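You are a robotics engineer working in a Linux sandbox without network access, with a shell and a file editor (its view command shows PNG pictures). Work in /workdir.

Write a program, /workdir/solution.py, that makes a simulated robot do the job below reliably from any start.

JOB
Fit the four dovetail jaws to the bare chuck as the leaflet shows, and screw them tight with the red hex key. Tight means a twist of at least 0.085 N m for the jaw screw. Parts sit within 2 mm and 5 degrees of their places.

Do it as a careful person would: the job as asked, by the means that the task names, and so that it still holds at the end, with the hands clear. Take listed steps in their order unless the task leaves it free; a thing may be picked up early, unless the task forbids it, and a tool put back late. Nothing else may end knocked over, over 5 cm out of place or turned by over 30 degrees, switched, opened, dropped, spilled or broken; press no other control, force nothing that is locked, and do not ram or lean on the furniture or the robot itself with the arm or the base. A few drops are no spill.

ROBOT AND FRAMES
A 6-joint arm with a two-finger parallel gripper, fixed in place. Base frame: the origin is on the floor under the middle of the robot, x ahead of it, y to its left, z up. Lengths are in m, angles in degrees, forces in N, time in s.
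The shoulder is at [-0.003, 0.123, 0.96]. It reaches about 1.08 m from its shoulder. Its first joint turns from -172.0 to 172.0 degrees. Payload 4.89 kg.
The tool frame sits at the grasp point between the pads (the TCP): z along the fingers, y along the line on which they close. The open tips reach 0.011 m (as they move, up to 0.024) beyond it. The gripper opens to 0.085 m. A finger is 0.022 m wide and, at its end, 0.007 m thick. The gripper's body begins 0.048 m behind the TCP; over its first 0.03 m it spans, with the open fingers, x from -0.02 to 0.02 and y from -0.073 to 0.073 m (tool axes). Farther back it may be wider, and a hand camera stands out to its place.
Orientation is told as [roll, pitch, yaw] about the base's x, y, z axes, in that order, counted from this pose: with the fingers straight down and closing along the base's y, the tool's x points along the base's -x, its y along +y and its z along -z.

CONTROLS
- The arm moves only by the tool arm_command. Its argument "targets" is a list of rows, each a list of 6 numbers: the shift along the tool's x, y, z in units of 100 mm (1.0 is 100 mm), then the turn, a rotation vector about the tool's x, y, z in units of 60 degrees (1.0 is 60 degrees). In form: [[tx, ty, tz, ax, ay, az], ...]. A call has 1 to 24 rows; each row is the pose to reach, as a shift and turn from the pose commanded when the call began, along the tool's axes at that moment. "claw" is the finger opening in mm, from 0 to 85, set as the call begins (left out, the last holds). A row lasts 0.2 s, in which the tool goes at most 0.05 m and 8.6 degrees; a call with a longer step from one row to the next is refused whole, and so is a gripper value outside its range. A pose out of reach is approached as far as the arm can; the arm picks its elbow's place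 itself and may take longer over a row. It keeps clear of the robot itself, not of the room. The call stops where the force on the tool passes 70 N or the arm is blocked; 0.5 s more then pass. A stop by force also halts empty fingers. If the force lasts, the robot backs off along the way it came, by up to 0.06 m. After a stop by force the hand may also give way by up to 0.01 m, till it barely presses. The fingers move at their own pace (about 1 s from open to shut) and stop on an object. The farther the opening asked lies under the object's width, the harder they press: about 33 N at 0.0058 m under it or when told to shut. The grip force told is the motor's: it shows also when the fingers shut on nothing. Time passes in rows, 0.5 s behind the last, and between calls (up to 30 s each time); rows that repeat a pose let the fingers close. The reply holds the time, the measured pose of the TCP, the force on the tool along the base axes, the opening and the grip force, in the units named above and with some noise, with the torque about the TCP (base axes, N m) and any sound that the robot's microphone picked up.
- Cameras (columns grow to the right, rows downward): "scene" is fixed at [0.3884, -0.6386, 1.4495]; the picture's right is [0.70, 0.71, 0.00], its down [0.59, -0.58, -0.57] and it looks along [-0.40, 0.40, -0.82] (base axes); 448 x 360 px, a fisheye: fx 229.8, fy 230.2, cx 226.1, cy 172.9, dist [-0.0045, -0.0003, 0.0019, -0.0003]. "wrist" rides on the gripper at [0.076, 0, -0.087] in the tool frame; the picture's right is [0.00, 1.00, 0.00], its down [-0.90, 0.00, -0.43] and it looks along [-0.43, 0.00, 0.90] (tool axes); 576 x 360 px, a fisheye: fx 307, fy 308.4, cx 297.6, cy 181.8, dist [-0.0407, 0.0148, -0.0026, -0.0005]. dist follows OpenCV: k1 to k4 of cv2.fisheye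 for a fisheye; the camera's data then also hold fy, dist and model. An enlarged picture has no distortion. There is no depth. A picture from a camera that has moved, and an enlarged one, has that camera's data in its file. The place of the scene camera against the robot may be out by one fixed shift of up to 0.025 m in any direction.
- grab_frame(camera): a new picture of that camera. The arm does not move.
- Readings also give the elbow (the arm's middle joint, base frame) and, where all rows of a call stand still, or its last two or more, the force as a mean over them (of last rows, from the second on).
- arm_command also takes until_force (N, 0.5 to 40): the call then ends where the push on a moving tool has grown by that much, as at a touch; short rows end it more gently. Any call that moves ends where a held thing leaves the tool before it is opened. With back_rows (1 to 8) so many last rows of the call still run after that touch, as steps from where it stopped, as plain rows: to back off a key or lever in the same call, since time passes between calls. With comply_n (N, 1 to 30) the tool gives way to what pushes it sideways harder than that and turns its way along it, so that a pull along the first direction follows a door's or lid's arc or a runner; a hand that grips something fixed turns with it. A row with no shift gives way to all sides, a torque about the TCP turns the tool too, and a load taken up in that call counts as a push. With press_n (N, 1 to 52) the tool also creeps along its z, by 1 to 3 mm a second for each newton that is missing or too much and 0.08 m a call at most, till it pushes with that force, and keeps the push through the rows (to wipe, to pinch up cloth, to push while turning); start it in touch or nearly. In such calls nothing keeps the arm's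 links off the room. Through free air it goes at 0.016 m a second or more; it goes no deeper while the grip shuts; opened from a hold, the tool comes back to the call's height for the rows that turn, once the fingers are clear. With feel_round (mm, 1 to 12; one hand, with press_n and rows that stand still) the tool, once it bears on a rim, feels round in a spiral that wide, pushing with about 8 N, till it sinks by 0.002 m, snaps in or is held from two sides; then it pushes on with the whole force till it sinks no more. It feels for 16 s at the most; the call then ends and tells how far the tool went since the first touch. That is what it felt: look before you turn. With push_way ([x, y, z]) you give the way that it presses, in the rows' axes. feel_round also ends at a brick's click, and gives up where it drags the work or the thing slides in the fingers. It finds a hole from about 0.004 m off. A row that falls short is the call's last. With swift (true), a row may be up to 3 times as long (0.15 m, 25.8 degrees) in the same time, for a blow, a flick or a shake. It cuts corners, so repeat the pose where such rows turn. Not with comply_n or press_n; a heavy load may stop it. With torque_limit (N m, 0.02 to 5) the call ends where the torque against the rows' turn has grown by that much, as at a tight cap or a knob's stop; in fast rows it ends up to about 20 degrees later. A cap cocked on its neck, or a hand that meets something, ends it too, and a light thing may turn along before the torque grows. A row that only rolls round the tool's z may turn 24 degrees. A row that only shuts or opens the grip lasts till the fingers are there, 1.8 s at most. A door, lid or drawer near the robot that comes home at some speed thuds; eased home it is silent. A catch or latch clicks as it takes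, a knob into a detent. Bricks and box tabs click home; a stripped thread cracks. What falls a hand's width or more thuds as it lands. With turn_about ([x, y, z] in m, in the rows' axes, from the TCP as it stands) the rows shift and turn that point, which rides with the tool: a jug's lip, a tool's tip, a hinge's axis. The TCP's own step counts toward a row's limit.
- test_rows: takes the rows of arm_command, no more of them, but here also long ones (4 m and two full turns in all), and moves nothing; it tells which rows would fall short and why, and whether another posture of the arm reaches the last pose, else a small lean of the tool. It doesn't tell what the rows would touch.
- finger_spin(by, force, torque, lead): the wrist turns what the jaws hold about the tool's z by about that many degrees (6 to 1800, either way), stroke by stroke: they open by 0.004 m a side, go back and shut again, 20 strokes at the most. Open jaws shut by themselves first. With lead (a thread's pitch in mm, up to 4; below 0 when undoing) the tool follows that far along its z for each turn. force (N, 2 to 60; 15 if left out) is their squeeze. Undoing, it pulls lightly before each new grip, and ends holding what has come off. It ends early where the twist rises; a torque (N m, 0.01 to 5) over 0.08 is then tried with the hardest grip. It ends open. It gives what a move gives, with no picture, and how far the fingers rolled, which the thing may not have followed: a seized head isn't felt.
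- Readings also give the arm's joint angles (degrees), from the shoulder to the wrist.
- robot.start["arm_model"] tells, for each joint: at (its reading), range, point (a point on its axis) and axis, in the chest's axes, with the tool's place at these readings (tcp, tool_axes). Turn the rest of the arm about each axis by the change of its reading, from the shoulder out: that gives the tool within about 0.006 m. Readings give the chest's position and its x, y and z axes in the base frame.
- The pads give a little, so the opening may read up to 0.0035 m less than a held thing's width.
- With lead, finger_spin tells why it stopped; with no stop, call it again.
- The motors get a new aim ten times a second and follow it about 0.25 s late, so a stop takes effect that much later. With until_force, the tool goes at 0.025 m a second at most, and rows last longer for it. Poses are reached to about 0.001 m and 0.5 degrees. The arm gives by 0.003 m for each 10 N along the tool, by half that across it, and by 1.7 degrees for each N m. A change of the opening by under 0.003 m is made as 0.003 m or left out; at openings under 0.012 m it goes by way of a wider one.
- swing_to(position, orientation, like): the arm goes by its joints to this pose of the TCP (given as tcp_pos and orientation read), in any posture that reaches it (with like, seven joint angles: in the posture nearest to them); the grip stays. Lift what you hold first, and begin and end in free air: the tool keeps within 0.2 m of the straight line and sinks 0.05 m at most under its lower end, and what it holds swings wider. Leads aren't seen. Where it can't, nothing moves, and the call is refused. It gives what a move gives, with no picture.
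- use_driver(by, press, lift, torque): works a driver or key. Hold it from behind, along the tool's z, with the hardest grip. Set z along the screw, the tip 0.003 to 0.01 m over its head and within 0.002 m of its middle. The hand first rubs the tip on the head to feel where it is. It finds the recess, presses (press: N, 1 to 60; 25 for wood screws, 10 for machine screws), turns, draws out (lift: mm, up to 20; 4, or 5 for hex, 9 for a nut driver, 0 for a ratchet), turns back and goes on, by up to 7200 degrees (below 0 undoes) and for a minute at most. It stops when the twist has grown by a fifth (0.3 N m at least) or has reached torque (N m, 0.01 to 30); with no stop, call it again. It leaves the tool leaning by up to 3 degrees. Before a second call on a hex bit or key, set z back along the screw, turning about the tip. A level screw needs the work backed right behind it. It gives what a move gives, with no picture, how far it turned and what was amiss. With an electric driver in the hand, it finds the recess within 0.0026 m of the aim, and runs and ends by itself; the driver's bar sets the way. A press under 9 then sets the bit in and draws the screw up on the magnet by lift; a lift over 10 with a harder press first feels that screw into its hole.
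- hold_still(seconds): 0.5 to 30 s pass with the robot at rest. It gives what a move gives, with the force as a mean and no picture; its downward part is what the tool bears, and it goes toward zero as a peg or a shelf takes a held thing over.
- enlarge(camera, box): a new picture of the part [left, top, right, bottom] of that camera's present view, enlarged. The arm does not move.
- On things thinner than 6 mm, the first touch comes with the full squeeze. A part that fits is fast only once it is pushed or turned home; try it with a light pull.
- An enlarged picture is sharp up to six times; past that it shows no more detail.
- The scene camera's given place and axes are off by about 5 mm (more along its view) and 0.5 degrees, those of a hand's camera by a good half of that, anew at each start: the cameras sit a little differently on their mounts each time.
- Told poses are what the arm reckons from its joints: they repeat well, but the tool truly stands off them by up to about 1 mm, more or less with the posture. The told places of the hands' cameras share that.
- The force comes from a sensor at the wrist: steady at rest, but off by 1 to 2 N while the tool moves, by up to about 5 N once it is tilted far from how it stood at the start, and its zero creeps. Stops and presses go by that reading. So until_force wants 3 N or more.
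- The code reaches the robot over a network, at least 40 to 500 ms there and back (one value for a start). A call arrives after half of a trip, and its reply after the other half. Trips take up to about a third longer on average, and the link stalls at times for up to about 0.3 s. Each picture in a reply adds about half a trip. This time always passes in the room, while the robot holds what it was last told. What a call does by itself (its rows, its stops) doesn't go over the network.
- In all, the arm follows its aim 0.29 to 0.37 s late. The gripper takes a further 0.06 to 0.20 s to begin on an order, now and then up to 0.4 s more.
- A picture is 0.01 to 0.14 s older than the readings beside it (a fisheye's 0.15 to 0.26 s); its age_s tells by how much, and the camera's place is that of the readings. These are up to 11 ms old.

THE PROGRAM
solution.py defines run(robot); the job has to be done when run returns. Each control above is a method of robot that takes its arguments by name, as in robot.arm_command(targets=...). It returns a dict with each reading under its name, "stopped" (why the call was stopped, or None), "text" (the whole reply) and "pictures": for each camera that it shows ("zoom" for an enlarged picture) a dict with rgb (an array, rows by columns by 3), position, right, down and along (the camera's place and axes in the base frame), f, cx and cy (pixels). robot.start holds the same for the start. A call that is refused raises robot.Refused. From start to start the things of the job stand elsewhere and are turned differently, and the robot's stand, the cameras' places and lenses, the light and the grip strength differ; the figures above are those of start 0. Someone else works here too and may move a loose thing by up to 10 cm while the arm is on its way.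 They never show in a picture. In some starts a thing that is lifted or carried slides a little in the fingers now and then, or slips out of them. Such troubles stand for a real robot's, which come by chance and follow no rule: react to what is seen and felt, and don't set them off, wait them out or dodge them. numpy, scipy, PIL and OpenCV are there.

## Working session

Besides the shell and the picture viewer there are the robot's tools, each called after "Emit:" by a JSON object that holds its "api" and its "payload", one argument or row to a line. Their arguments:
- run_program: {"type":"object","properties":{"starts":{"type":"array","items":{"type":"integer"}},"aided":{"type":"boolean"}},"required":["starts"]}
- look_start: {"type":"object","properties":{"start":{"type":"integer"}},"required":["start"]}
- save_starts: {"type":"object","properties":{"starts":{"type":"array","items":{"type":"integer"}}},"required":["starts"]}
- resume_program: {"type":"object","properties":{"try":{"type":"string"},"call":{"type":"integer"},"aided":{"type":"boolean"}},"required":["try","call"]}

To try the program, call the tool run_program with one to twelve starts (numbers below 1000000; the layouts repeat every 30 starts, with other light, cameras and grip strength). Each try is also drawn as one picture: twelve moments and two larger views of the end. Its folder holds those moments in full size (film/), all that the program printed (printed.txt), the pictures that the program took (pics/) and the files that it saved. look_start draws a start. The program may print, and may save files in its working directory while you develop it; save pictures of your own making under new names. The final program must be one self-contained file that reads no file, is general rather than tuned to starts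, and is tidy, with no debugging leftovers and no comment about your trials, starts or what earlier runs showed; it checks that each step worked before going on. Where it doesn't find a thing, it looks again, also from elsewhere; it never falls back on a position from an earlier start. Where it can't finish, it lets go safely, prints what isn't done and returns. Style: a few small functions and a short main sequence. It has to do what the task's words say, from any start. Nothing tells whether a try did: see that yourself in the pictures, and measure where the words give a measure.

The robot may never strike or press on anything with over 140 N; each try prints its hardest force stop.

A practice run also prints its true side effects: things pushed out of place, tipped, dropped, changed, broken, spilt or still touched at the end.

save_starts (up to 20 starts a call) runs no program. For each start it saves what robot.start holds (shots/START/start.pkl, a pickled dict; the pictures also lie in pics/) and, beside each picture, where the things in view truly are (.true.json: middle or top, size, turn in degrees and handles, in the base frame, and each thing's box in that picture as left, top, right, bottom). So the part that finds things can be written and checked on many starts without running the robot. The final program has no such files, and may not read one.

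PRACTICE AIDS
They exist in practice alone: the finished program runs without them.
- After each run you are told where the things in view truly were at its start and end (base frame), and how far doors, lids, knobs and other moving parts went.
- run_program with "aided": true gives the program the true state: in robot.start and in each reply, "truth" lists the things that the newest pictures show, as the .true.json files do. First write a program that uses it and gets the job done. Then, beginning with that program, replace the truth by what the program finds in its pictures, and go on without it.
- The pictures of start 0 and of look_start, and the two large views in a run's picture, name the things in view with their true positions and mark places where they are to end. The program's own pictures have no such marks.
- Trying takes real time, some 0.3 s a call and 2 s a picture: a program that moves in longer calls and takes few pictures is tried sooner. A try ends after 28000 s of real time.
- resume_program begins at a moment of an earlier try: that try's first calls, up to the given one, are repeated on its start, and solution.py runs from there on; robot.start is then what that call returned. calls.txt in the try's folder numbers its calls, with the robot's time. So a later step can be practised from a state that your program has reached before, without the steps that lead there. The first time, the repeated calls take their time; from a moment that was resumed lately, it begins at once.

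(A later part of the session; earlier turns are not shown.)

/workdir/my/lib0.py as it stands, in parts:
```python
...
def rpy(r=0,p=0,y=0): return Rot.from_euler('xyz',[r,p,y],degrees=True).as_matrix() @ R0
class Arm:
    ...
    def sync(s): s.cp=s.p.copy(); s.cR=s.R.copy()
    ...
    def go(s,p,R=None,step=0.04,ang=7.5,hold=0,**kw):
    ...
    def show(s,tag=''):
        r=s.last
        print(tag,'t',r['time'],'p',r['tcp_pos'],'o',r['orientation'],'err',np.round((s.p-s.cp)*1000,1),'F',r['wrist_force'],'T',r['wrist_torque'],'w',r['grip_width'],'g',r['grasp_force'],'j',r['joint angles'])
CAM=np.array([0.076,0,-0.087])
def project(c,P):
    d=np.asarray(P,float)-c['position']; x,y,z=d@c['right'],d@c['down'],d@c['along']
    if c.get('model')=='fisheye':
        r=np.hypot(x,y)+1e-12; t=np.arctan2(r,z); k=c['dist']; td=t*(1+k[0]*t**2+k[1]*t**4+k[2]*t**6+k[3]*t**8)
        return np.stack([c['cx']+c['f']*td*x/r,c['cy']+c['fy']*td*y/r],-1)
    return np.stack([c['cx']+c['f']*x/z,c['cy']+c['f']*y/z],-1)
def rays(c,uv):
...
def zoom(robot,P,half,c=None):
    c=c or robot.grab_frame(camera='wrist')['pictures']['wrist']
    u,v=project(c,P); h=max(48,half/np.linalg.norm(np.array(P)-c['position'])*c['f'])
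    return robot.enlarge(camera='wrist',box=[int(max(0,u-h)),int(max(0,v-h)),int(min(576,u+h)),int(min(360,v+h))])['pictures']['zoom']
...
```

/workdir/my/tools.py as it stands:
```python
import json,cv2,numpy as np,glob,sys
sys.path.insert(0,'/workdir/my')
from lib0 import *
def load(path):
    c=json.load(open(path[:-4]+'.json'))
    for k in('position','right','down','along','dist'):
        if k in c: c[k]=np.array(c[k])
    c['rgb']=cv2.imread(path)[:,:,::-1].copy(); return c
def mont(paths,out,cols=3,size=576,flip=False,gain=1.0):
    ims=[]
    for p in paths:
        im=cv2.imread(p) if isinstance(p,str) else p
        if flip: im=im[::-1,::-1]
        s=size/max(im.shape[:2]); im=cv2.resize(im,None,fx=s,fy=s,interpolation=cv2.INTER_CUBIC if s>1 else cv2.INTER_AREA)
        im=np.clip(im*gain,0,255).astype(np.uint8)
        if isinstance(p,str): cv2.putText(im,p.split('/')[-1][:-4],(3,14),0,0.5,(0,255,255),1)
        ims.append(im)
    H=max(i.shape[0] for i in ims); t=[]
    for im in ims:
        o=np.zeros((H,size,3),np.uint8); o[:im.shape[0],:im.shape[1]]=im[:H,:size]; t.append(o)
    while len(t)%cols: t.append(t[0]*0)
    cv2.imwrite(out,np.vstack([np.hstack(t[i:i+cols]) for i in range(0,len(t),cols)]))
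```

```bash
cd /workdir; cut -c1-200 runs/005_start0/printed.txt | head -26; python3 -c "
import sys; sys.path.insert(0,'my')
from tools import *
d=pickle.load(open('runs/005_start0/data.pkl','rb'))
mont([x['zoom']['rgb'][:,:,::-1] for x in d[10:]],'my/v.png',cols=4,size=480,flip=True,gain=1.4)
mont([x['zoom']['rgb'][:,:,::-1] for x in d[:10]],'my/v2.png',cols=5,size=384,flip=True,gain=1.4)"
```

```text
chuck t 7.0 p [0.7548, 0.1704, 0.9034] o [0.0, 0.0, -0.1] err [-0.2  0.4 -0.2] F [0.6, -0.4, 0.2] T [0.07, 0.1, -0.02] w 0.0851 g 0.1 j [3.0, 35.3, 0.0, 79.0, 114.3, 90.0, 3.1]
chuck t 12.0 p [0.7119, 0.1701, 0.9937] o [0.0, 0.0, -0.1] err [-0.1  0.1 -0.2] F [0.6, -0.3, -0.1] T [0.05, 0.08, -0.02] w 0.0851 g 0.1 j [3.2, 25.6, 0.0, 80.3, 105.9, 90.0, 3.2]
chuck t 17.5 p [0.795, 0.1702, 0.8985] o [0.0, 25.0, 0.0] err [-0.5  0.2 -0.6] F [-0.3, 0.9, 0.6] T [-0.09, -0.08, 0.02] w 0.0851 g 0.0 j [2.5, 58.4, 0.0, 35.0, 68.4, 88.9, 2.2]
chuck t 23.7 p [0.7165, 0.1706, 0.8902] o [-0.2, -25.1, 0.2] err [ 0.1  0.6 -0.4] F [0.4, -1.1, -0.7] T [0.13, 0.01, 0.07] w 0.0851 g 0.1 j [3.8, 26.7, 0.0, 107.3, 159.1, 91.7, 3.3]
chuck t 31.1 p [0.7651, 0.181, 0.9038] o [0.0, -0.1, -89.9] err [0.1 1.  0.2] F [0.5, -0.1, 0.4] T [0.01, 0.08, -0.01] w 0.0851 g 0.1 j [3.8, 36.9, 0.0, 76.3, 113.2, 90.1, 93.8]
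chuck t 37.2 p [0.7579, 0.1772, 0.9033] o [0.1, -0.1, -45.0] err [-0.   0.1 -0.3] F [0.1, -0.2, -0.3] T [0.02, 0.02, 0.0] w 0.0851 g 0.1 j [3.5, 35.8, 0.0, 78.2, 114.1, 90.0, 48.5]
chuck t 44.6 p [0.7579, 0.1637, 0.9035] o [0.2, -0.1, 44.8] err [-0.   0.8 -0.1] F [0.5, 0.1, 0.0] T [-0.01, 0.09, 0.01] w 0.0851 g 0.1 j [2.3, 35.5, 0.0, 78.7, 114.1, 89.8, -42.5]
chuck t 50.6 p [0.7648, 0.1606, 0.9033] o [0.3, -0.1, 89.8] err [-0.2  0.6 -0.3] F [0.5, 0.0, -0.2] T [-0.01, 0.07, -0.02] w 0.0851 g 0.0 j [2.1, 36.4, 0.0, 77.2, 113.3, 89.9, -87.6]
chuck t 56.2 p [0.765, 0.2011, 0.8991] o [0.1, 24.9, 90.1] err [0.  0.6 0. ] F [-0.2, 0.3, 0.0] T [-0.05, -0.01, 0.01] w 0.0851 g 0.0 j [13.2, 43.1, 0.0, 68.0, 105.0, 114.2, -75.6]
chuck t 62.9 p [0.7738, 0.1654, 0.9031] o [-0.2, 0.0, 150.1] err [ 0.1  0.4 -0.5] F [0.5, 0.0, -0.1] T [0.0, 0.07, 0.0] w 0.0851 g 0.1 j [2.5, 37.5, 0.0, 75.4, 113.0, 89.8, -147.7]
jaw t 71.7 p [0.606, 0.271, 0.8212] o [0.1, -0.1, 90.0] err [ 0.   0.1 -0.3] F [0.2, -0.3, -0.2] T [0.04, 0.03, -0.02] w 0.0851 g 0.1 j [13.7, 29.3, 0.0, 103.7, 132.9, 89.9, -76.3]
jaw t 78.3 p [0.6058, 0.2065, 0.826] o [0.1, -35.0, 90.1] err [-0.2  0.4  0.1] F [1.0, 0.1, 0.7] T [-0.06, 0.09, 0.05] w 0.0851 g 0.1 j [-7.0, 26.6, 0.0, 114.9, 136.5, 55.3, -98.7]
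jaw t 86.9 p [0.6366, 0.2684, 0.8144] o [0.0, 24.9, 0.1] err [-0.1  0.4  0.3] F [-0.5, 1.5, 0.7] T [-0.15, -0.12, 0.06] w 0.0851 g 0.0 j [11.0, 42.6, 0.0, 77.6, 95.7, 85.4, 9.9]
jaw t 94.5 p [0.5326, 0.2682, 0.8141] o [0.0, -45.1, 0.2] err [-0.1  0.2 -0. ] F [0.8, -1.2, -0.5] T [0.08, 0.0, 0.11] w 0.0851 g 0.0 j [22.2, 35.9, 0.0, 135.7, 214.5, 105.4, 15.9]
jaw t 101.4 p [0.5665, 0.2288, 0.8309] o [-0.2, -30.1, 44.9] err [-0.3  0.  -0.2] F [1.2, -0.5, 0.3] T [0.03, 0.12, 0.07] w 0.0851 g 0.0 j [1.3, 22.1, 0.0, 132.0, 177.0, 69.9, -39.4]
jaw t 108.4 p [0.6092, 0.2684, 0.8216] o [-0.1, -0.1, 0.0] err [0.3 0.4 0.1] F [0.7, -0.1, -0.2] T [0.01, 0.11, 0.01] w 0.0851 g 0.1 j [13.4, 29.4, 0.0, 103.4, 132.9, 90.1, 13.4]
jaw2 t 114.8 p [0.7539, 0.3095, 0.814] o [0.0, 25.3, 0.1] err [ 0.2  0.5 -0.1] F [-0.1, 0.9, 0.3] T [-0.1, -0.03, 0.04] w 0.0851 g 0.1 j [12.2, 61.2, 0.0, 42.1, 78.5, 84.9, 11.0]
jaw2 t 122.2 p [0.6549, 0.3097, 0.8199] o [0.3, -39.9, -0.2] err [-0.3  0.7 -0.4] F [0.5, -0.8, 0.1] T [0.06, 0.03, 0.06] w 0.0851 g 0.0 j [20.6, 38.4, 0.0, 114.6, 191.1, 102.8, 16.2]
screw t 129.5 p [0.6568, 0.031, 0.839] o [0.2, 25.1, 0.1] err [ 0.1 -0.  -0.1] F [-0.1, 0.7, 0.8] T [-0.03, -0.07, 0.03] w 0.0851 g 0.0 j [-8.5, 37.4, 0.0, 82.9, 95.4, 93.5, -7.9]
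screw t 136.7 p [0.5522, 0.0314, 0.8393] o [-0.1, -45.0, 0.1] err [-0.5  0.4  0.2] F [0.5, -0.9, -0.3] T [0.06, -0.01, 0.09] w 0.0851 g 0.1 j [-19.0, 28.6, 0.0, 148.9, 220.9, 76.7, -13.7]
key t 144.1 p [0.8422, 0.0125, 0.9084] o [0.1, 23.8, 0.2] err [-5.3  0.5 -0.7] F [0.2, 0.8, 0.3] T [-0.09, 0.01, 0.03] w 0.0851 g 0.1 j [-8.0, 65.9, 0.0, 18.7, 61.0, 93.1, -7.5]
key t 151.1 p [0.6923, 0.0125, 0.8915] o [-0.2, -46.1, 0.3] err [-4.3  0.5 -4.3] F [0.4, -1.1, -0.1] T [0.1, 0.0, 0.09] w 0.0851 g 0.0 j [-15.4, 26.9, 0.0, 126.6, 198.6, 79.0, -11.0]
over t 157.5 p [0.6184, 0.1506, 0.7795] o [0.0, -1.4, -0.1] err [-1.6  0.6 -5.5] F [0.6, -0.2, 0.3] T [0.05, 0.08, 0.0] w 0.0851 g 0.1 j [1.7, 30.3, 0.0, 111.5, 143.3, 90.0, 1.8]
STOP stopped in row 18: the force on the tool changed by as much as was asked; the commanded pose now lies on the row's line, as far along as the tool got
touch 85 t 162.3 p [0.6186, 0.151, 0.7511] o [0.0, -1.4, -0.1] err [0. 0. 0.] F [0.6, 0.0, 0.3] T [0.0, 0.07, -0.01] w 0.0851 g 0.4 j [1.8, 33.6, 0.0, 111.9, 146.9, 90.1, 1.8]
over t 164.4 p [0.6197, 0.1497, 0.7853] o [0.0, -1.5, -0.1] err [-0.3 -0.3  0.3] F [0.3, -0.1, -0.3] T [0.0, 0.03, 0.01] w 0.0405 g 0.1 j [1.6, 29.7, 0.0, 111.2, 142.4, 90.1, 1.7]
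```

View /workdir/my/v.png

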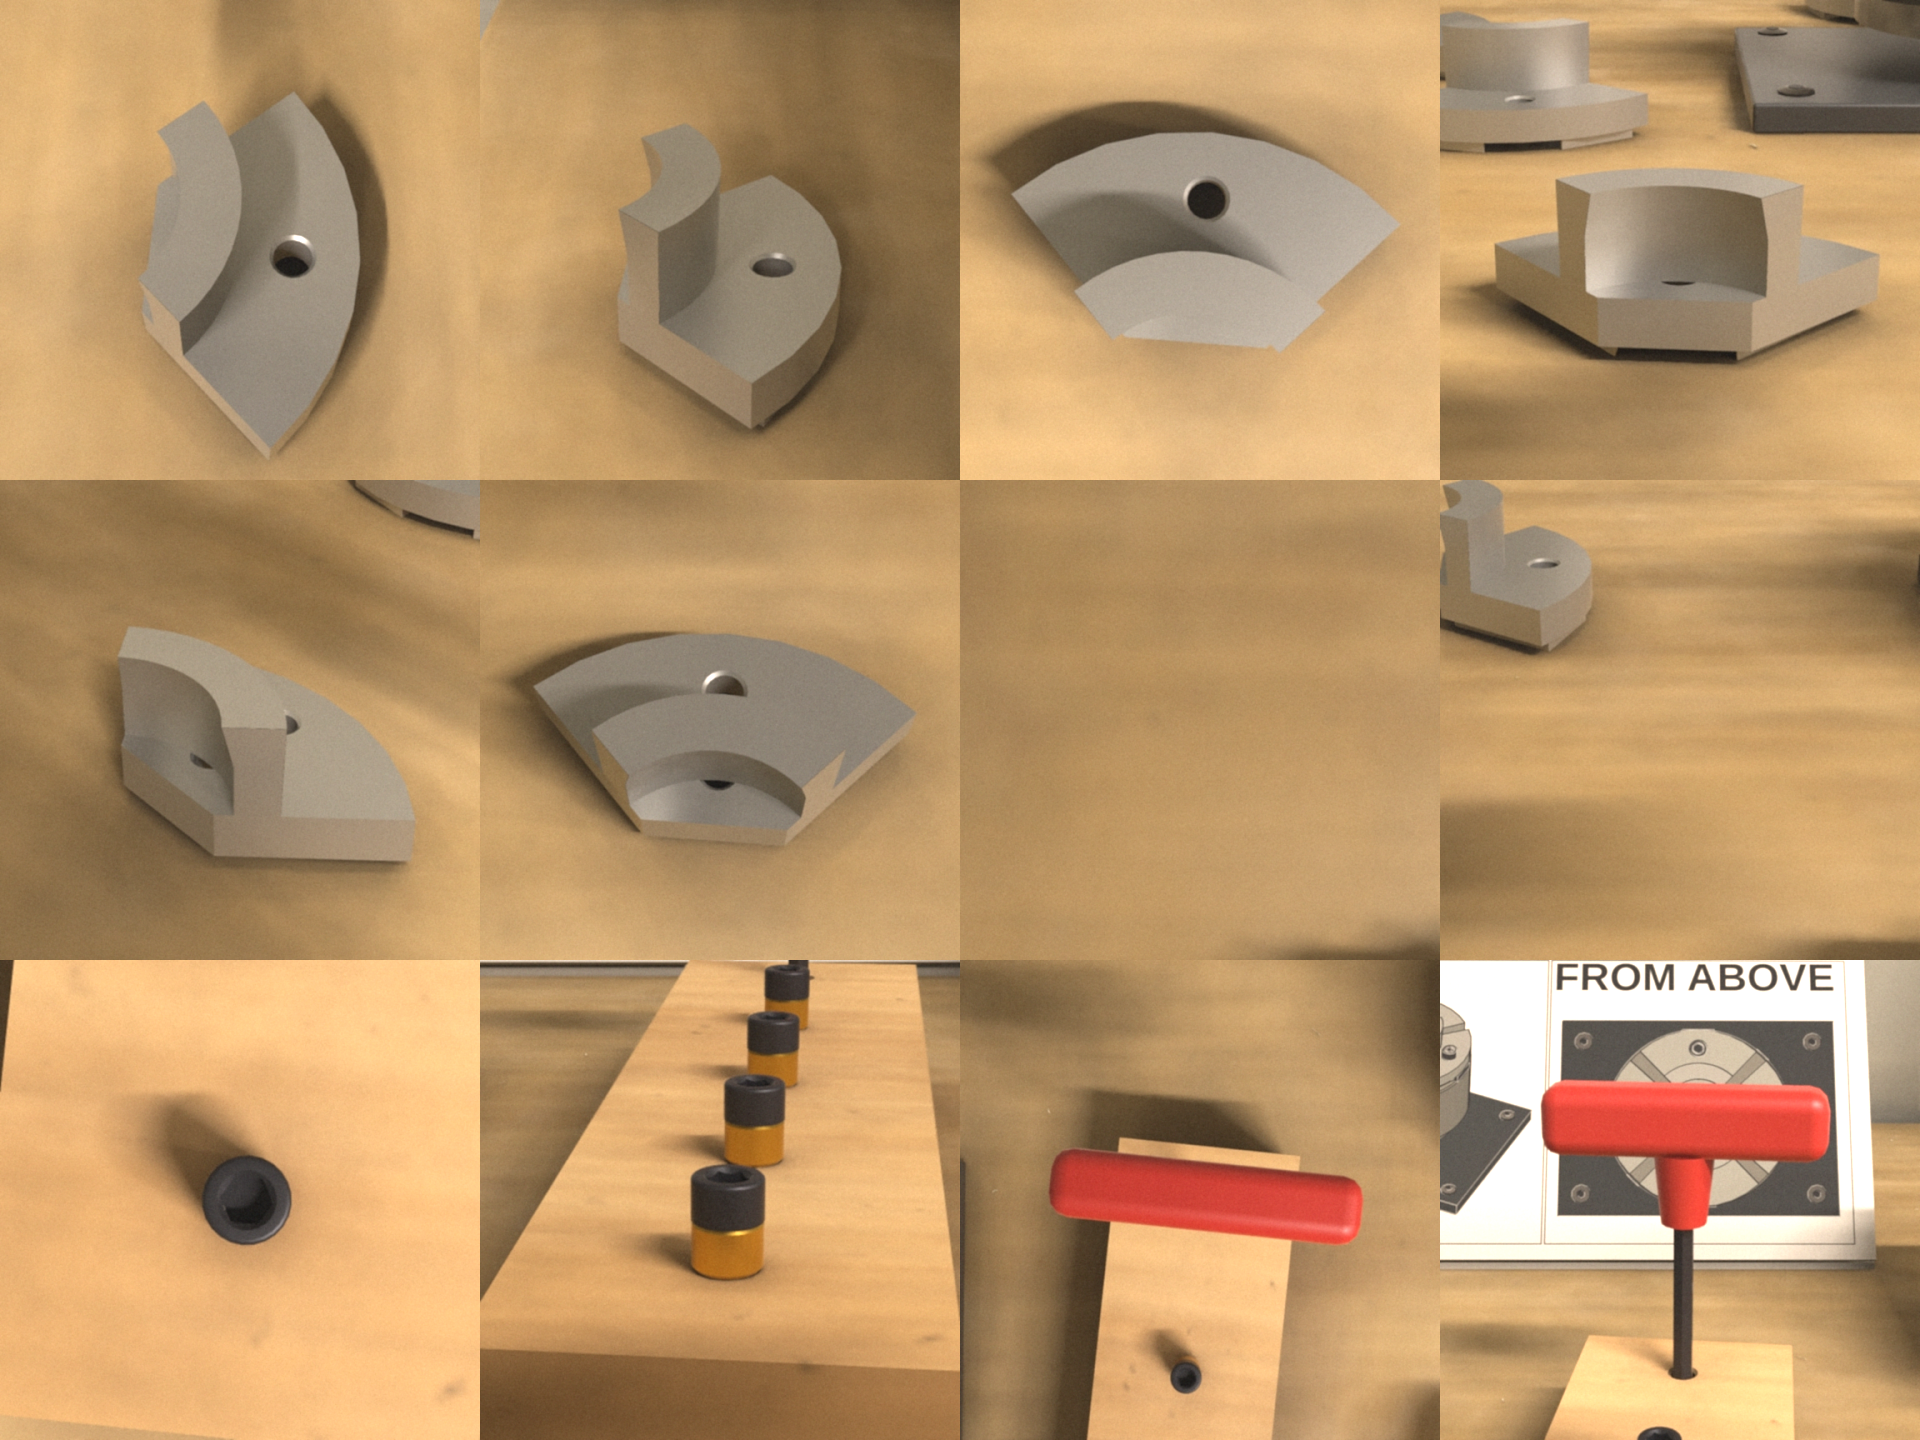

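View /workdir/my/v2.png

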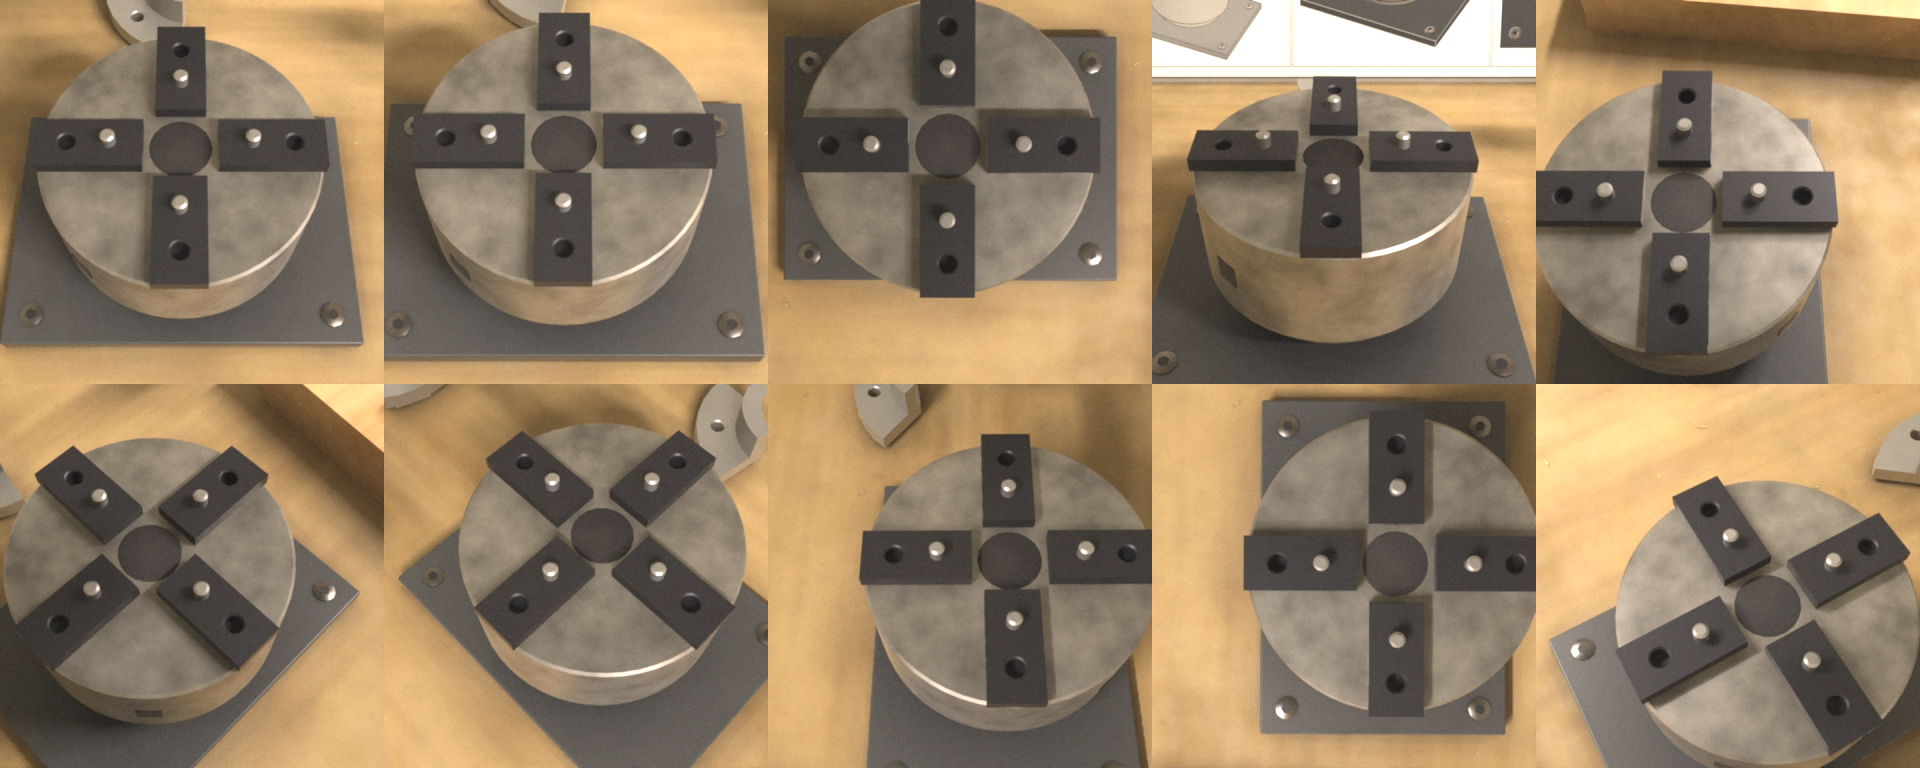

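```bash
cd /workdir && cat > my/geo1.py <<'EOF'
import sys; sys.path.insert(0,'my')
from tools import *
from scipy.optimize import least_squares
from scipy.ndimage import map_coordinates, gaussian_filter, gaussian_filter1d
d=pickle.load(open('runs/005_start0/data.pkl','rb'))
def fix(v,cal):
    c=dict(v['zoom']); R=v['R']; Q=R@Rot.from_rotvec(cal[3:6]).as_matrix()@R.T
    c['position']=c['position']+R@cal[:3]
    for k in('right','down','along'): c[k]=Q@c[k]
    if len(cal)>6: c['f']=c['f']*(1+cal[6])
    return c
def Rz(a): return Rot.from_euler('z',a).as_matrix()
def search(img,uv,n,reach,pol=1,sig=1.2):
    s=np.arange(-reach,reach+.01,0.5); t=np.stack([-n[:,1],n[:,0]],1)
    prof=0
    for o in(-3,-1.5,0,1.5,3):
        P=uv[:,None]+n[:,None]*s[None,:,None]+t[:,None]*o
        prof=prof+map_coordinates(img,[P[...,1],P[...,0]],order=1,mode='nearest')/5
    g=gaussian_filter1d(prof,sig*2,axis=1,order=1)*2
    g=g*pol if pol else np.abs(g)
    i=np.clip(g.argmax(1),1,len(s)-2); k=np.arange(len(i)); a,b,c=g[k,i-1],g[k,i],g[k,i+1]
    off=s[i]+0.5*np.clip(0.5*(a-c)/(a-2*b+c-1e-9),-1,1)
    return off,b
if __name__=='__main__':
    # blobs: pins
    V=d[:10]; obs=[]
    for v in V[:1]+V[2:3]+V[7:9]:
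        c=v['zoom']; g=gaussian_filter(c['rgb'].mean(2),3); print(c['rgb'].shape,c['f'])
    def tri(pairs):
        A=np.zeros((3,3));b=np.zeros(3)
        for i,(u,v) in pairs:
            c=d[i]['zoom']; H,W=c['rgb'].shape[:2]; s=max(H,W)/384
            r=rays(c,[W-1-u*s,H-1-v*s]); M=np.eye(3)-np.outer(r,r); A+=M; b+=M@c['position']
        return np.linalg.solve(A,b)
    print(tri([(0,(179,250)),(2,(948-768,264)),(3,(1331-1152,219))]))
    print(tri([(0,(180,50)),(2,(948-768,26)),(3,(1334-1152,91))]))
    print(tri([(0,(66,141)),(2,(828-768,144)),(3,(1223-1152,145))]))
    print(tri([(0,(295,142)),(2,(1067-768,145)),(3,(1443-1152,146))]))
    print('pin',tri([(0,(107,135)),(2,(871-768,144)),(3,(1263-1152,135))]),tri([(0,(254,135)),(2,(1024-768,144)),(3,(1403-1152,136))]))
    print('corner',tri([(0,(157,27)),(3,(1313-1152,77))]),tri([(0,(205,27)),(3,(1356-1152,77))]))
    print('centre',tri([(0,(180,148)),(2,(948-768,145)),(3,(1333-1152,157))]))
EOF
python3 my/geo1.py
```

```text
(576, 576, 3) 863.0
(576, 576, 3) 863.0
(576, 576, 3) 857.2
(576, 576, 3) 867.0
[0.74005098 0.1734996  0.81913372]
[0.81993436 0.17350541 0.81763144]
[0.78013002 0.21314239 0.81822542]
[0.77972468 0.13374009 0.81839407]
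pin [0.77971568 0.19824601 0.822901  ] [0.77975685 0.14846946 0.82272201]
corner [0.83091678 0.18268403 0.81799463] [0.83074738 0.16424869 0.81817257]
centre [0.78025616 0.17347182 0.81298247]
```

```bash
cd /workdir && cat > my/geo2.py <<'EOF'
import sys; sys.path.insert(0,'my')
from geo1 import *
V=d[:10]
names='cx cy yaw ztop h rin rout hw rhole'.split()
x0=np.array([0.78,0.1735,0,0.818,0.005,0.0135,0.051,0.009,0.011]+[0]*7)
def model(x,cam):
    cx,cy,yaw,zt,h,ri,ro,hw,rh=x[:9]; P=[];N=[]
    for k in range(4):
        R=Rz(yaw+k*np.pi/2); o=np.array([cx,cy,0]); cl=R.T@(cam-o)
        for sgn in(-1,1):
            z=zt-h if cl[1]*sgn>hw else zt
            for t in np.linspace(0.08,0.85,10): P.append(o+R@[ri+(ro-ri)*t,sgn*hw,z]); N.append(R@[1,0,0]*-sgn)
        z=zt-h if cl[0]<ri else zt
        for t in np.linspace(-.75,.75,6): P.append(o+R@[ri,t*hw,z]); N.append(R@[0,-1,0])
        z=zt-h if cl[0]>ro else zt
        for t in np.linspace(-.75,.75,6): P.append(o+R@[ro,t*hw,z]); N.append(R@[0,1,0])
    return np.array(P),np.array(N)
def fit(V,x,free,verbose=True):
  x=x.copy()
  for reach in(10,6,3,3):
    M=[]
    for v in V:
        c=fix(v,x[9:]); P,T=model(x,v['zoom']['position']); uv=project(c,P); t=project(c,P+T*1e-4)-uv; t/=np.linalg.norm(t,axis=1)[:,None]
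        n=np.stack([-t[:,1],t[:,0]],1); out=project(c,P+np.cross(T,[0,0,1])*1e-4)-uv; n*=np.sign((n*out).sum(1))[:,None]
        off,g=search(c['rgb'].mean(2),uv,n,reach); ok=(g>2)&(uv.min(1)>10)&(uv.max(1)<565)
        M.append((uv+n*off[:,None],n,ok))
    def res(y,split=False):
        z=x.copy(); z[free]=y; r=[]
        for v,(q,n,ok) in zip(V,M):
            r.append(((project(fix(v,z[9:]),model(z,v['zoom']['position'])[0])-q)*n).sum(1)[ok])
        return r if split else np.concatenate(r)
    s=least_squares(res,x[free],loss='soft_l1',f_scale=0.5,x_scale=1e-3); x[free]=s.x
  if verbose:
    print({k:round(v*1000,2) for k,v in zip(names,x)},'cal',np.round(x[9:12]*1000,2),np.round(np.degrees(x[12:15]),3),x[15]); print([ (len(r),round(float(np.median(abs(r))),2)) for r in res(s.x,True)])
  return x
if __name__=='__main__':
    x=fit(V,x0,[0,1,2,3,4,5,6,7,9,10,11,12,13,14])
    x2=fit(V,x,[0,1,2,3,4,5,6,7,9,10,11,12,13,14,15])
    for v in V:
        y=fit([v],x,[0,1,2,3],False); print(v['j'],np.round((y-x)[:4]*1000,2))
    np.save('my/x.npy',x)
EOF
time python3 my/geo2.py
```

```text
{'cx': np.float64(781.19), 'cy': np.float64(174.85), 'yaw': np.float64(0.9), 'ztop': np.float64(819.29), 'h': np.float64(5.14), 'rin': np.float64(13.15), 'rout': np.float64(50.22), 'hw': np.float64(9.03), 'rhole': np.float64(11.0)} cal [-2.45  1.07  0.88] [-0.02   0.122 -0.168] 0.0
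[(116, 0.98), (117, 0.14), (85, 0.55), (120, 0.15), (103, 0.31), (116, 0.52), (127, 0.4), (120, 0.38), (83, 0.9), (114, 0.42)]
{'cx': np.float64(781.33), 'cy': np.float64(174.89), 'yaw': np.float64(0.88), 'ztop': np.float64(819.41), 'h': np.float64(5.23), 'rin': np.float64(13.28), 'rout': np.float64(50.68), 'hw': np.float64(9.11), 'rhole': np.float64(11.0)} cal [-2.47  1.08  0.86] [-0.019  0.127 -0.169] -0.009540635310110136
[(116, 0.96), (116, 0.13), (86, 0.51), (120, 0.17), (103, 0.31), (116, 0.53), (127, 0.4), (120, 0.37), (83, 0.88), (114, 0.41)]
[3.0, 35.3, 0.0, 79.0, 114.3, 90.0, 3.1] [-0.39  0.21  0.09  0.16]
[3.2, 25.6, 0.0, 80.3, 105.9, 90.0, 3.2] [ 0.14 -0.01  0.22 -0.21]
[2.5, 58.4, 0.0, 35.0, 68.4, 88.9, 2.2] [-0.01 -0.1   0.23  0.45]
[3.8, 26.7, 0.0, 107.3, 159.1, 91.7, 3.3] [ 0.07  0.01 -0.21  0.03]
[3.8, 36.9, 0.0, 76.3, 113.2, 90.1, 93.8] [-0.06  0.08  0.32  0.27]
[3.5, 35.8, 0.0, 78.2, 114.1, 90.0, 48.5] [ 0.04  0.19 -0.21  0.23]
[2.3, 35.5, 0.0, 78.7, 114.1, 89.8, -42.5] [ 0.19  0.01  0.13 -0.44]
[2.1, 36.4, 0.0, 77.2, 113.3, 89.9, -87.6] [-0.01 -0.1   0.15 -0.03]
[13.2, 43.1, 0.0, 68.0, 105.0, 114.2, -75.6] [0.27 0.09 1.05 0.31]
[2.5, 37.5, 0.0, 75.4, 113.0, 89.8, -147.7] [-0.1   0.05 -0.22  0.04]
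real	0m7.921s
user	0m10.497s
sys	0m0.110s
```

```bash
cd /workdir && cat > my/geo3.py <<'EOF'
import sys; sys.path.insert(0,'my')
from geo1 import *
cal=np.load('my/x.npy')[9:]
def ray(i,uv):
    c=fix(d[i],cal); H,W=c['rgb'].shape[:2]; s=max(H,W)/480; k=i-10
    u=uv[0]-480*(k%4); v=uv[1]-480*(k//4)
    return c['position'],rays(c,[W-1-u*s,H-1-v*s])
def tri(pairs):
    A=np.zeros((3,3));b=np.zeros(3)
    for i,uv in pairs:
        p,r=ray(i,uv); M=np.eye(3)-np.outer(r,r); A+=M; b+=M@p
    return np.linalg.solve(A,b)
P=dict(
foL=tri([(12,(1012,194)),(13,(1495,243)),(15,(534,686)),(10,(294,92))]),
foR=tri([(12,(1399,223)),(13,(1879,254)),(15,(916,713)),(14,(414,821))]),
woL=tri([(12,(1076,292)),(13,(1557,180)),(15,(593,733))]),
woR=tri([(12,(1323,311)),(13,(1804,185)),(15,(845,752)),(14,(286,728))]),
wiL=tri([(12,(1115,337)),(13,(1591,194)),(15,(628,778))]),
wiR=tri([(12,(1281,350)),(13,(1761,199)),(15,(801,791)),(14,(221,727))]),
fiL=tri([(13,(1599,297)),(15,(641,820))]),
fiR=tri([(13,(1752,302)),(15,(787,830)),(14,(213,815))]),
fiRb=tri([(13,(1752,351)),(14,(215,855))]),
foRb=tri([(13,(1876,294)),(14,(410,860))]),
wfR=tri([(13,(1765,297)),(14,(233,813))]),
kink=tri([(13,(1768,241)),(14,(233,767))]),
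wfoR=tri([(13,(1799,279)),(14,(282,816))]),
hole=tri([(12,(1207,199)),(10,(293,256)),(11,(773,265))]),
)
ey=P['foL']-P['foR']; ey[2]=0; ey/=np.linalg.norm(ey); ex=np.cross(ey,[0,0,1]); print(np.degrees(np.arctan2(ex[1],ex[0])))
o=P['hole']-ex*0.04; o[2]=0.74; print(o)
for k,p in P.items(): print(k,np.round(np.array([(p-o)@ex,(p-o)@ey,p[2]-o[2]])*1000,1))
def onz(i,uv,z):
    p,r=ray(i,uv); q=p+r*(z-p[2])/r[2]; return np.round(np.array([(q-o)@ex,(q-o)@ey])*1000,1)
zf=P['hole'][2]; zt=P['woL'][2]
print('outer mid',onz(12,(1208,132),zf),'wall outer mid',onz(12,(1202,251),zt),'wall in mid',onz(15,(716,751),zt),'hole edge',onz(12,(1184,199),zf),onz(12,(1230,199),zf),onz(12,(1189,200),zf-.001),onz(12,(1226,200),zf-.001))
print('pinhole',onz(15,(716,789),zf),onz(15,(700,781),zf),onz(15,(735,783),zf))
def onx(i,uv,x):
    p,r=ray(i,uv); q=p+r*(x-(p-o)@ex)/(r@ex); return np.round(np.array([(q-o)@ey,q[2]-o[2]])*1000,1)
xi=(P['fiL']-o)@ex
print('groove',onx(13,(1616,347),xi),onx(13,(1616,356),xi),onx(13,(1737,351),xi),onx(13,(1737,360),xi))
print('screw',[np.round(tri(p),4) for p in ([(18,(246,1200)),(19,(728,1174))],)])
p,r=ray(18,(203,1200)); p2,r2=ray(18,(291,1200)); print(np.linalg.norm(r/r[2]-r2/r2[2])*(p[2]-0.783))
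EOF
python3 my/geo3.py
```

```text
-4.300845348840514
[0.57382423 0.27070025 0.74      ]
foL [38.4 32.2 12.1]
foR [ 38.4 -32.   12.1]
woL [23.8 18.6 28. ]
woR [ 23.7 -18.6  28.3]
wiL [17.3 12.5 27.9]
wiR [ 17.2 -12.5  28.1]
fiL [16.  11.6 12.3]
fiR [ 16.  -11.5  12.2]
fiRb [ 16.  -11.8   4.3]
foRb [ 37.7 -32.1   5.1]
wfR [ 18.2 -13.4  12.4]
kink [ 18.  -13.7  21.4]
wfoR [ 23.2 -18.8  13.1]
hole [40.  -0.  11.9]
outer mid [51.1  0.6] wall outer mid [31.6  0.1] wall in mid [22.1  0.4] hole edge [39.8  3.6] [40.4 -4. ] [39.7  2.8] [40.2 -3.3]
pinhole [22.3  0.3] [23.5  3. ] [23.6 -2.7]
groove [8.9 4.1] [8.9 2.6] [-9.5  4.2] [-9.6  2.7]
screw [array([0.6272, 0.0312, 0.7845])]
0.009697555296333942
```

View /workdir/my/mont1.png

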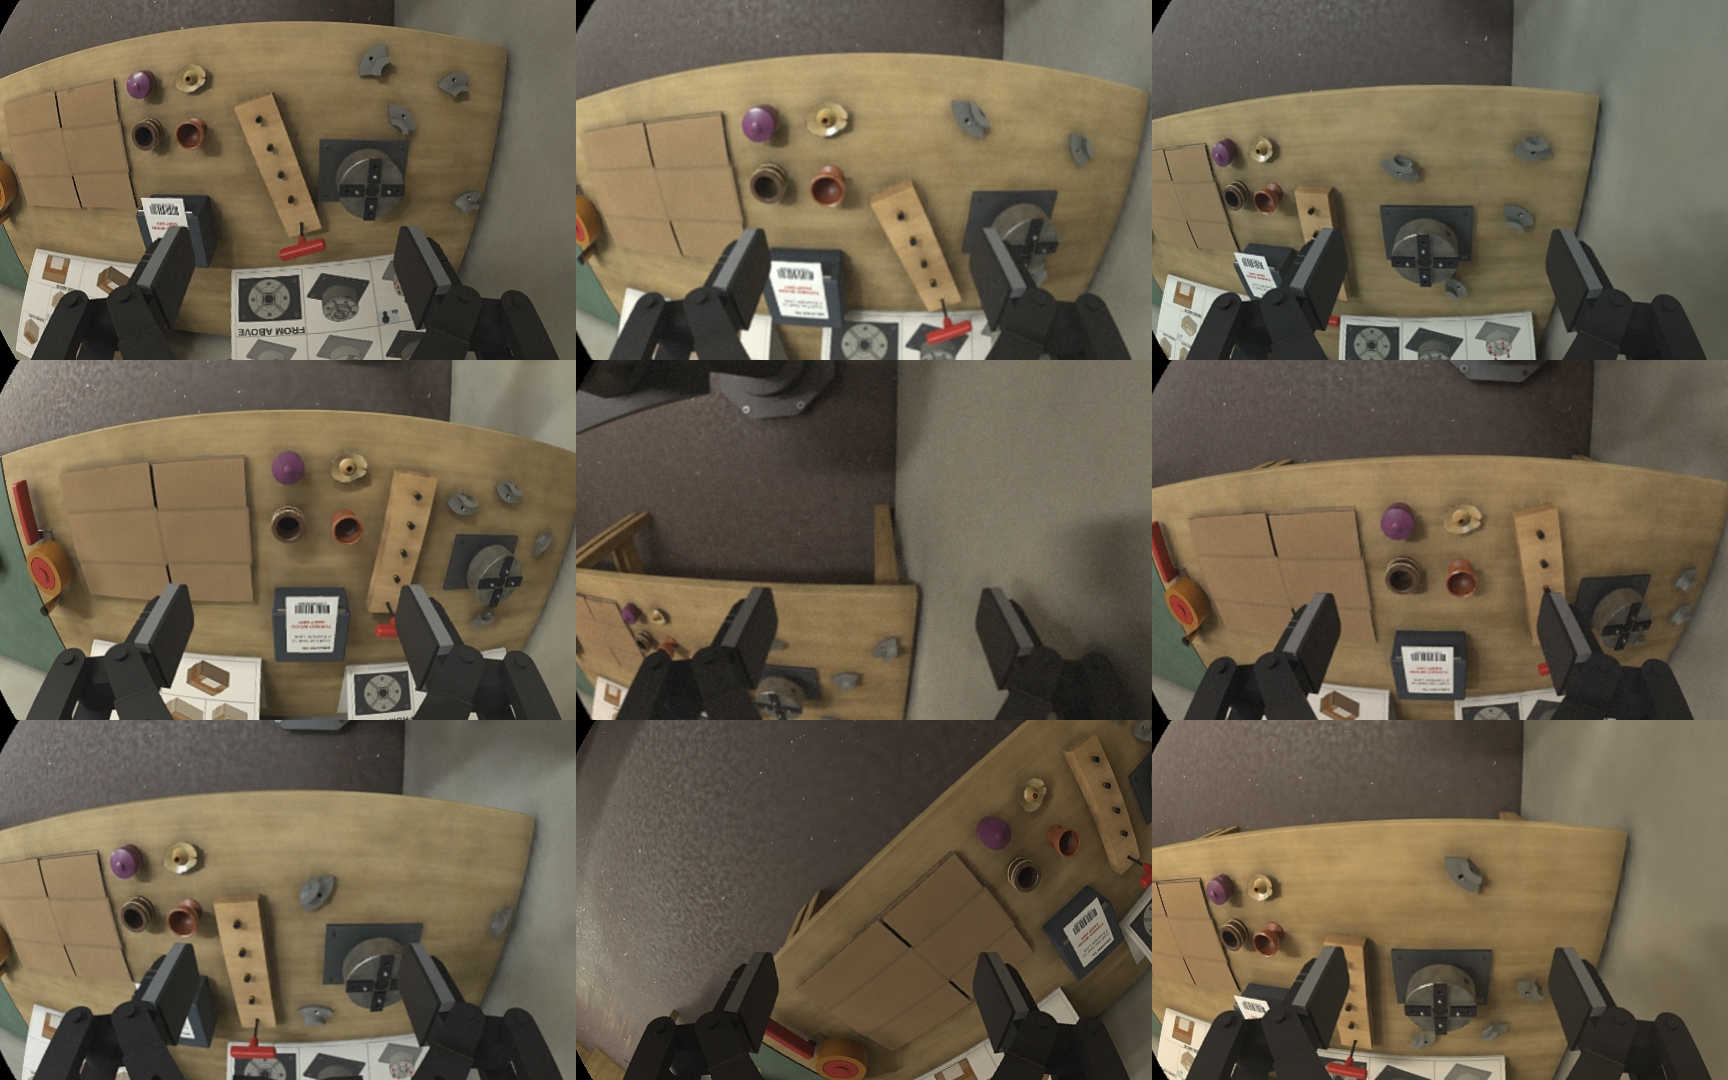

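```bash
cd /workdir && cat >> my/lib0.py <<'EOF'
def wrist_cam(a):
    R=a.R
    return dict(position=a.p+R@CAM,right=R@[0,1,0.],down=R@[-.903,0,-.43],along=R@[-.43,0,.903],f=307.,fy=308.4,cx=297.6,cy=181.8,dist=[-0.0407,0.0148,-0.0026,-0.0005],model='fisheye')
def snap(a,P,half): return zoom(a.r,P,half,wrist_cam(a))
def fine(a,p,R,n=2,tag='fine'):
    a.go(p,R,hold=1)
    for _ in range(n):
        a.show(tag)
        a.go(a.cp+(p-a.p),(R@a.R.T)@a.cR,hold=1)
    a.show(tag)
def dirv(deg): return np.array([np.cos(np.radians(deg)),np.sin(np.radians(deg)),0])
def tr(a,name): print([(t['centre'],t['yaw'],t['tilt'],t['foot_top_z']) for t in a.last.get('truth',[]) if name in t['name']])
UP=np.array([0,0,1.])
EOF
cat my/lib0.py > solution.py; cat >> solution.py <<'EOF'
def run(robot):
    a=Arm(robot)
    C=np.array([0.7812,0.1748,0]); o=np.array([0.57382,0.2707,0]); yaw=-4.3
    g=o+dirv(yaw)*0.0252; R=rpy(0,0,yaw+90)     # outer side toward tool -y
    a.go([0.6,0.27,0.95],R,claw=24)
    fine(a,g+UP*0.80,R); snap(a,g+UP*0.76,0.045)
    a.go(a.cp-UP*0.021,step=0.005,until_force=6); a.show('down')
    snap(a,g+UP*0.76,0.045)
    a.go(a.cp,claw=0,hold=5); a.show('shut'); snap(a,g+UP*0.76,0.045); tr(a,'dovetail')
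    a.go(a.cp+UP*0.1); a.show('up');  snap(a,a.p-UP*0.02,0.045); tr(a,'dovetail')
    R=rpy(0,0,0); g=C+dirv(-90)*0.0252
    a.go(g+UP*0.88,R); fine(a,g+UP*0.865,R); snap(a,a.p-UP*0.03,0.06); tr(a,'dovetail')
    for k in range(7):
        a.go(a.cp-UP*0.002,step=0.001,until_force=5); a.show('in')
        if a.last['stopped']: break
    snap(a,a.p-UP*0.03,0.06); tr(a,'dovetail')
    rep=a.go(a.cp,hold=3,press_n=12,feel_round=3); a.show('feel'); print(rep['text']); a.sync()
    snap(a,a.p-UP*0.03,0.06); tr(a,'dovetail')
    a.go(a.cp,claw=20,hold=3); a.show('open'); a.go(a.cp+UP*0.05,hold=1); snap(a,C+UP*0.82,0.06); tr(a,'dovetail')
EOF
```

```text
(no output)
```

Emit:
{"api": "run_program", "payload": {
  "starts": [0],
  "aided": true
}}

```text
start 0: the program ran to its end; ended at 39 s after 26 calls; force stops 0; side effects: none; picture: runs/006_start0/film.png
truly, at the start (base frame, m): dovetail jaw middle [0.9, 0.194, 0.753], turned 128.0 degrees; dovetail jaw middle [0.606, 0.268, 0.753], turned -4.0 degrees; dovetail jaw middle [0.816, 0.346, 0.753], turned -83.0 degrees; dovetail jaw middle [0.723, 0.309, 0.753], turned -171.0 degrees; jaw screw middle [0.626, 0.031, 0.774], turned 174.0 degrees
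truly, at the end (base frame, m): dovetail jaw middle [0.9, 0.194, 0.753], turned 128.0 degrees; dovetail jaw middle [0.78, 0.142, 0.829], turned -90.0 degrees; dovetail jaw middle [0.816, 0.346, 0.753], turned -83.0 degrees; dovetail jaw middle [0.723, 0.309, 0.753], turned -171.0 degrees; jaw screw middle [0.626, 0.031, 0.774], turned 174.0 degrees; jaw screw middle [0.672, 0.026, 0.774], turned 174.0 degrees; jaw screw middle [0.718, 0.022, 0.774], turned 174.0 degrees; jaw screw middle [0.764, 0.017, 0.774], turned 174.0 degrees; red hex key middle [0.817, 0.012, 0.797], turned -96.0 degrees; screw rack middle [0.718, 0.022, 0.758], turned -96.0 degrees; chuck jaws leaflet middle [1.059, 0.139, 0.873], turned -89.0 degrees; cherry egg cup middle [0.705, -0.1, 0.76], turned -90.0 degrees; address label middle [0.85, -0.15, 0.815], turned -90.0 degrees; miniature volcano bowl middle [0.62, -0.1, 0.751], turned -70.0 degrees; label feeder middle [0.876, -0.15, 0.777], turned -90.0 degrees; walnut napkin ring middle [0.705, -0.185, 0.756], turned -90.0 degrees
 err [0.1 0.5 0. ] F [0.4, -0.2, -1.1] T [0.06, 0.04, -0.02] w 0.0127 g 32.5 j [1.3, 40.4, 0.0, 76.8, 117.4, 90.3, 1.2]
in t 26.4 p [0.7819, 0.1494, 0.8604] o [-0.3, -0.2, 0.1] err [ 0.4  0.6 -0.8] F [0.5, 0.0, -1.6] T [0.01, 0.07, -0.02] w 0.0127 g 32.3 j [1.3, 40.5, 0.0, 76.9, 117.7, 90.3, 1.2]
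in t 27.9 p [0.7818, 0.1492, 0.8594] o [-0.3, -0.2, 0.1] err [0.3 0.4 0.2] F [0.8, -0.3, -1.1] T [0.08, 0.11, -0.02] w 0.0127 g 32.4 j [1.3, 40.6, 0.0, 77.0, 117.8, 90.3, 1.2]
STOP stopped in row 3: the force on the tool changed by as much as was asked; the commanded pose now lies on the row's line, as far along as the tool got
in t 29.9 p [0.7819, 0.149, 0.8594] o [-0.3, -0.2, 0.1] err [0. 0. 0.] F [0.9, -0.1, 0.1] T [0.05, 0.09, -0.02] w 0.0127 g 32.8 j [1.3, 40.6, 0.0, 77.0, 117.8, 90.3, 1.2]
[([0.9, 0.194, 0.753], 128.0, 0, [0.74, 0.767]), ([0.782, 0.141, 0.833], -90.0, 1, [0.819, 0.847]), ([0.816, 0.346, 0.753], -83.0, 0, [0.74, 0.767]), ([0.723, 0.309, 0.753], -171.0, 0, [0.74, 0.767])]
STOP stopped in row 4: it sank and bears again, or is held from two sides; the commanded pose is now the measured one
feel t 34.5 p [0.7802, 0.1509, 0.8532] o [-1.8, -0.3, 0.2] err [0. 0. 0.] F [0.9, -1.1, 1.8] T [0.01, 0.05, -0.04] w 0.0127 g 32.6 j [1.9, 41.0, 0.0, 77.3, 118.5, 91.8, 1.7]
time: 34.5
tcp_pos: [0.7802, 0.1509, 0.8532]
orientation: [-1.8, -0.3, 0.2]
wrist_force: [0.9, -1.1, 1.8]
mean force: [-0.1, -0.14, 6.46]
wrist_torque: [0.01, 0.05, -0.04]
grip_width: 0.0127
grasp_force: 32.6
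joint angles: [1.9, 41.0, 0.0, 77.3, 118.5, 91.8, 1.7]
elbow: [0.339, 0.016, 1.281]
joints allow a turn about the tool's z of: [170.0, -170.0]
the tool went since the first touch: [-0.0017, 0.0017, -0.0059]
chest position: [0.0, -0.0001, 0.9601]
chest axes: [[1.0, 0.0, 0.0], [0.0, 1.0, 0.0], [0.0, 0.0, 1.0]]
stopped in row 4: it sank and bears again, or is held from two sides; the commanded pose is now the measured one
[([0.9, 0.194, 0.753], 128.0, 0, [0.74, 0.767]), ([0.78, 0.142, 0.829], -90.0, 0, [0.815, 0.842]), ([0.816, 0.346, 0.753], -83.0, 0, [0.74, 0.767]), ([0.723, 0.309, 0.753], -171.0, 0, [0.74, 0.767])]
open t 37.1 p [0.7802, 0.151, 0.8532] o [-1.8, -0.2, 0.2] err [0.  0.1 0. ] F [0.6, 0.2, -0.2] T [-0.02, 0.08, -0.03] w 0.0199 g 0.1 j [1.9, 41.0, 0.0, 77.2, 118.5, 91.8, 1.7]
[([0.9, 0.194, 0.753], 128.0, 0, [0.74, 0.767]), ([0.78, 0.142, 0.829], -90.0, 0, [0.815, 0.842]), ([0.816, 0.346, 0.753], -83.0, 0, [0.74, 0.767]), ([0.723, 0.309, 0.753], -171.0, 0, [0.74, 0.767])]
```

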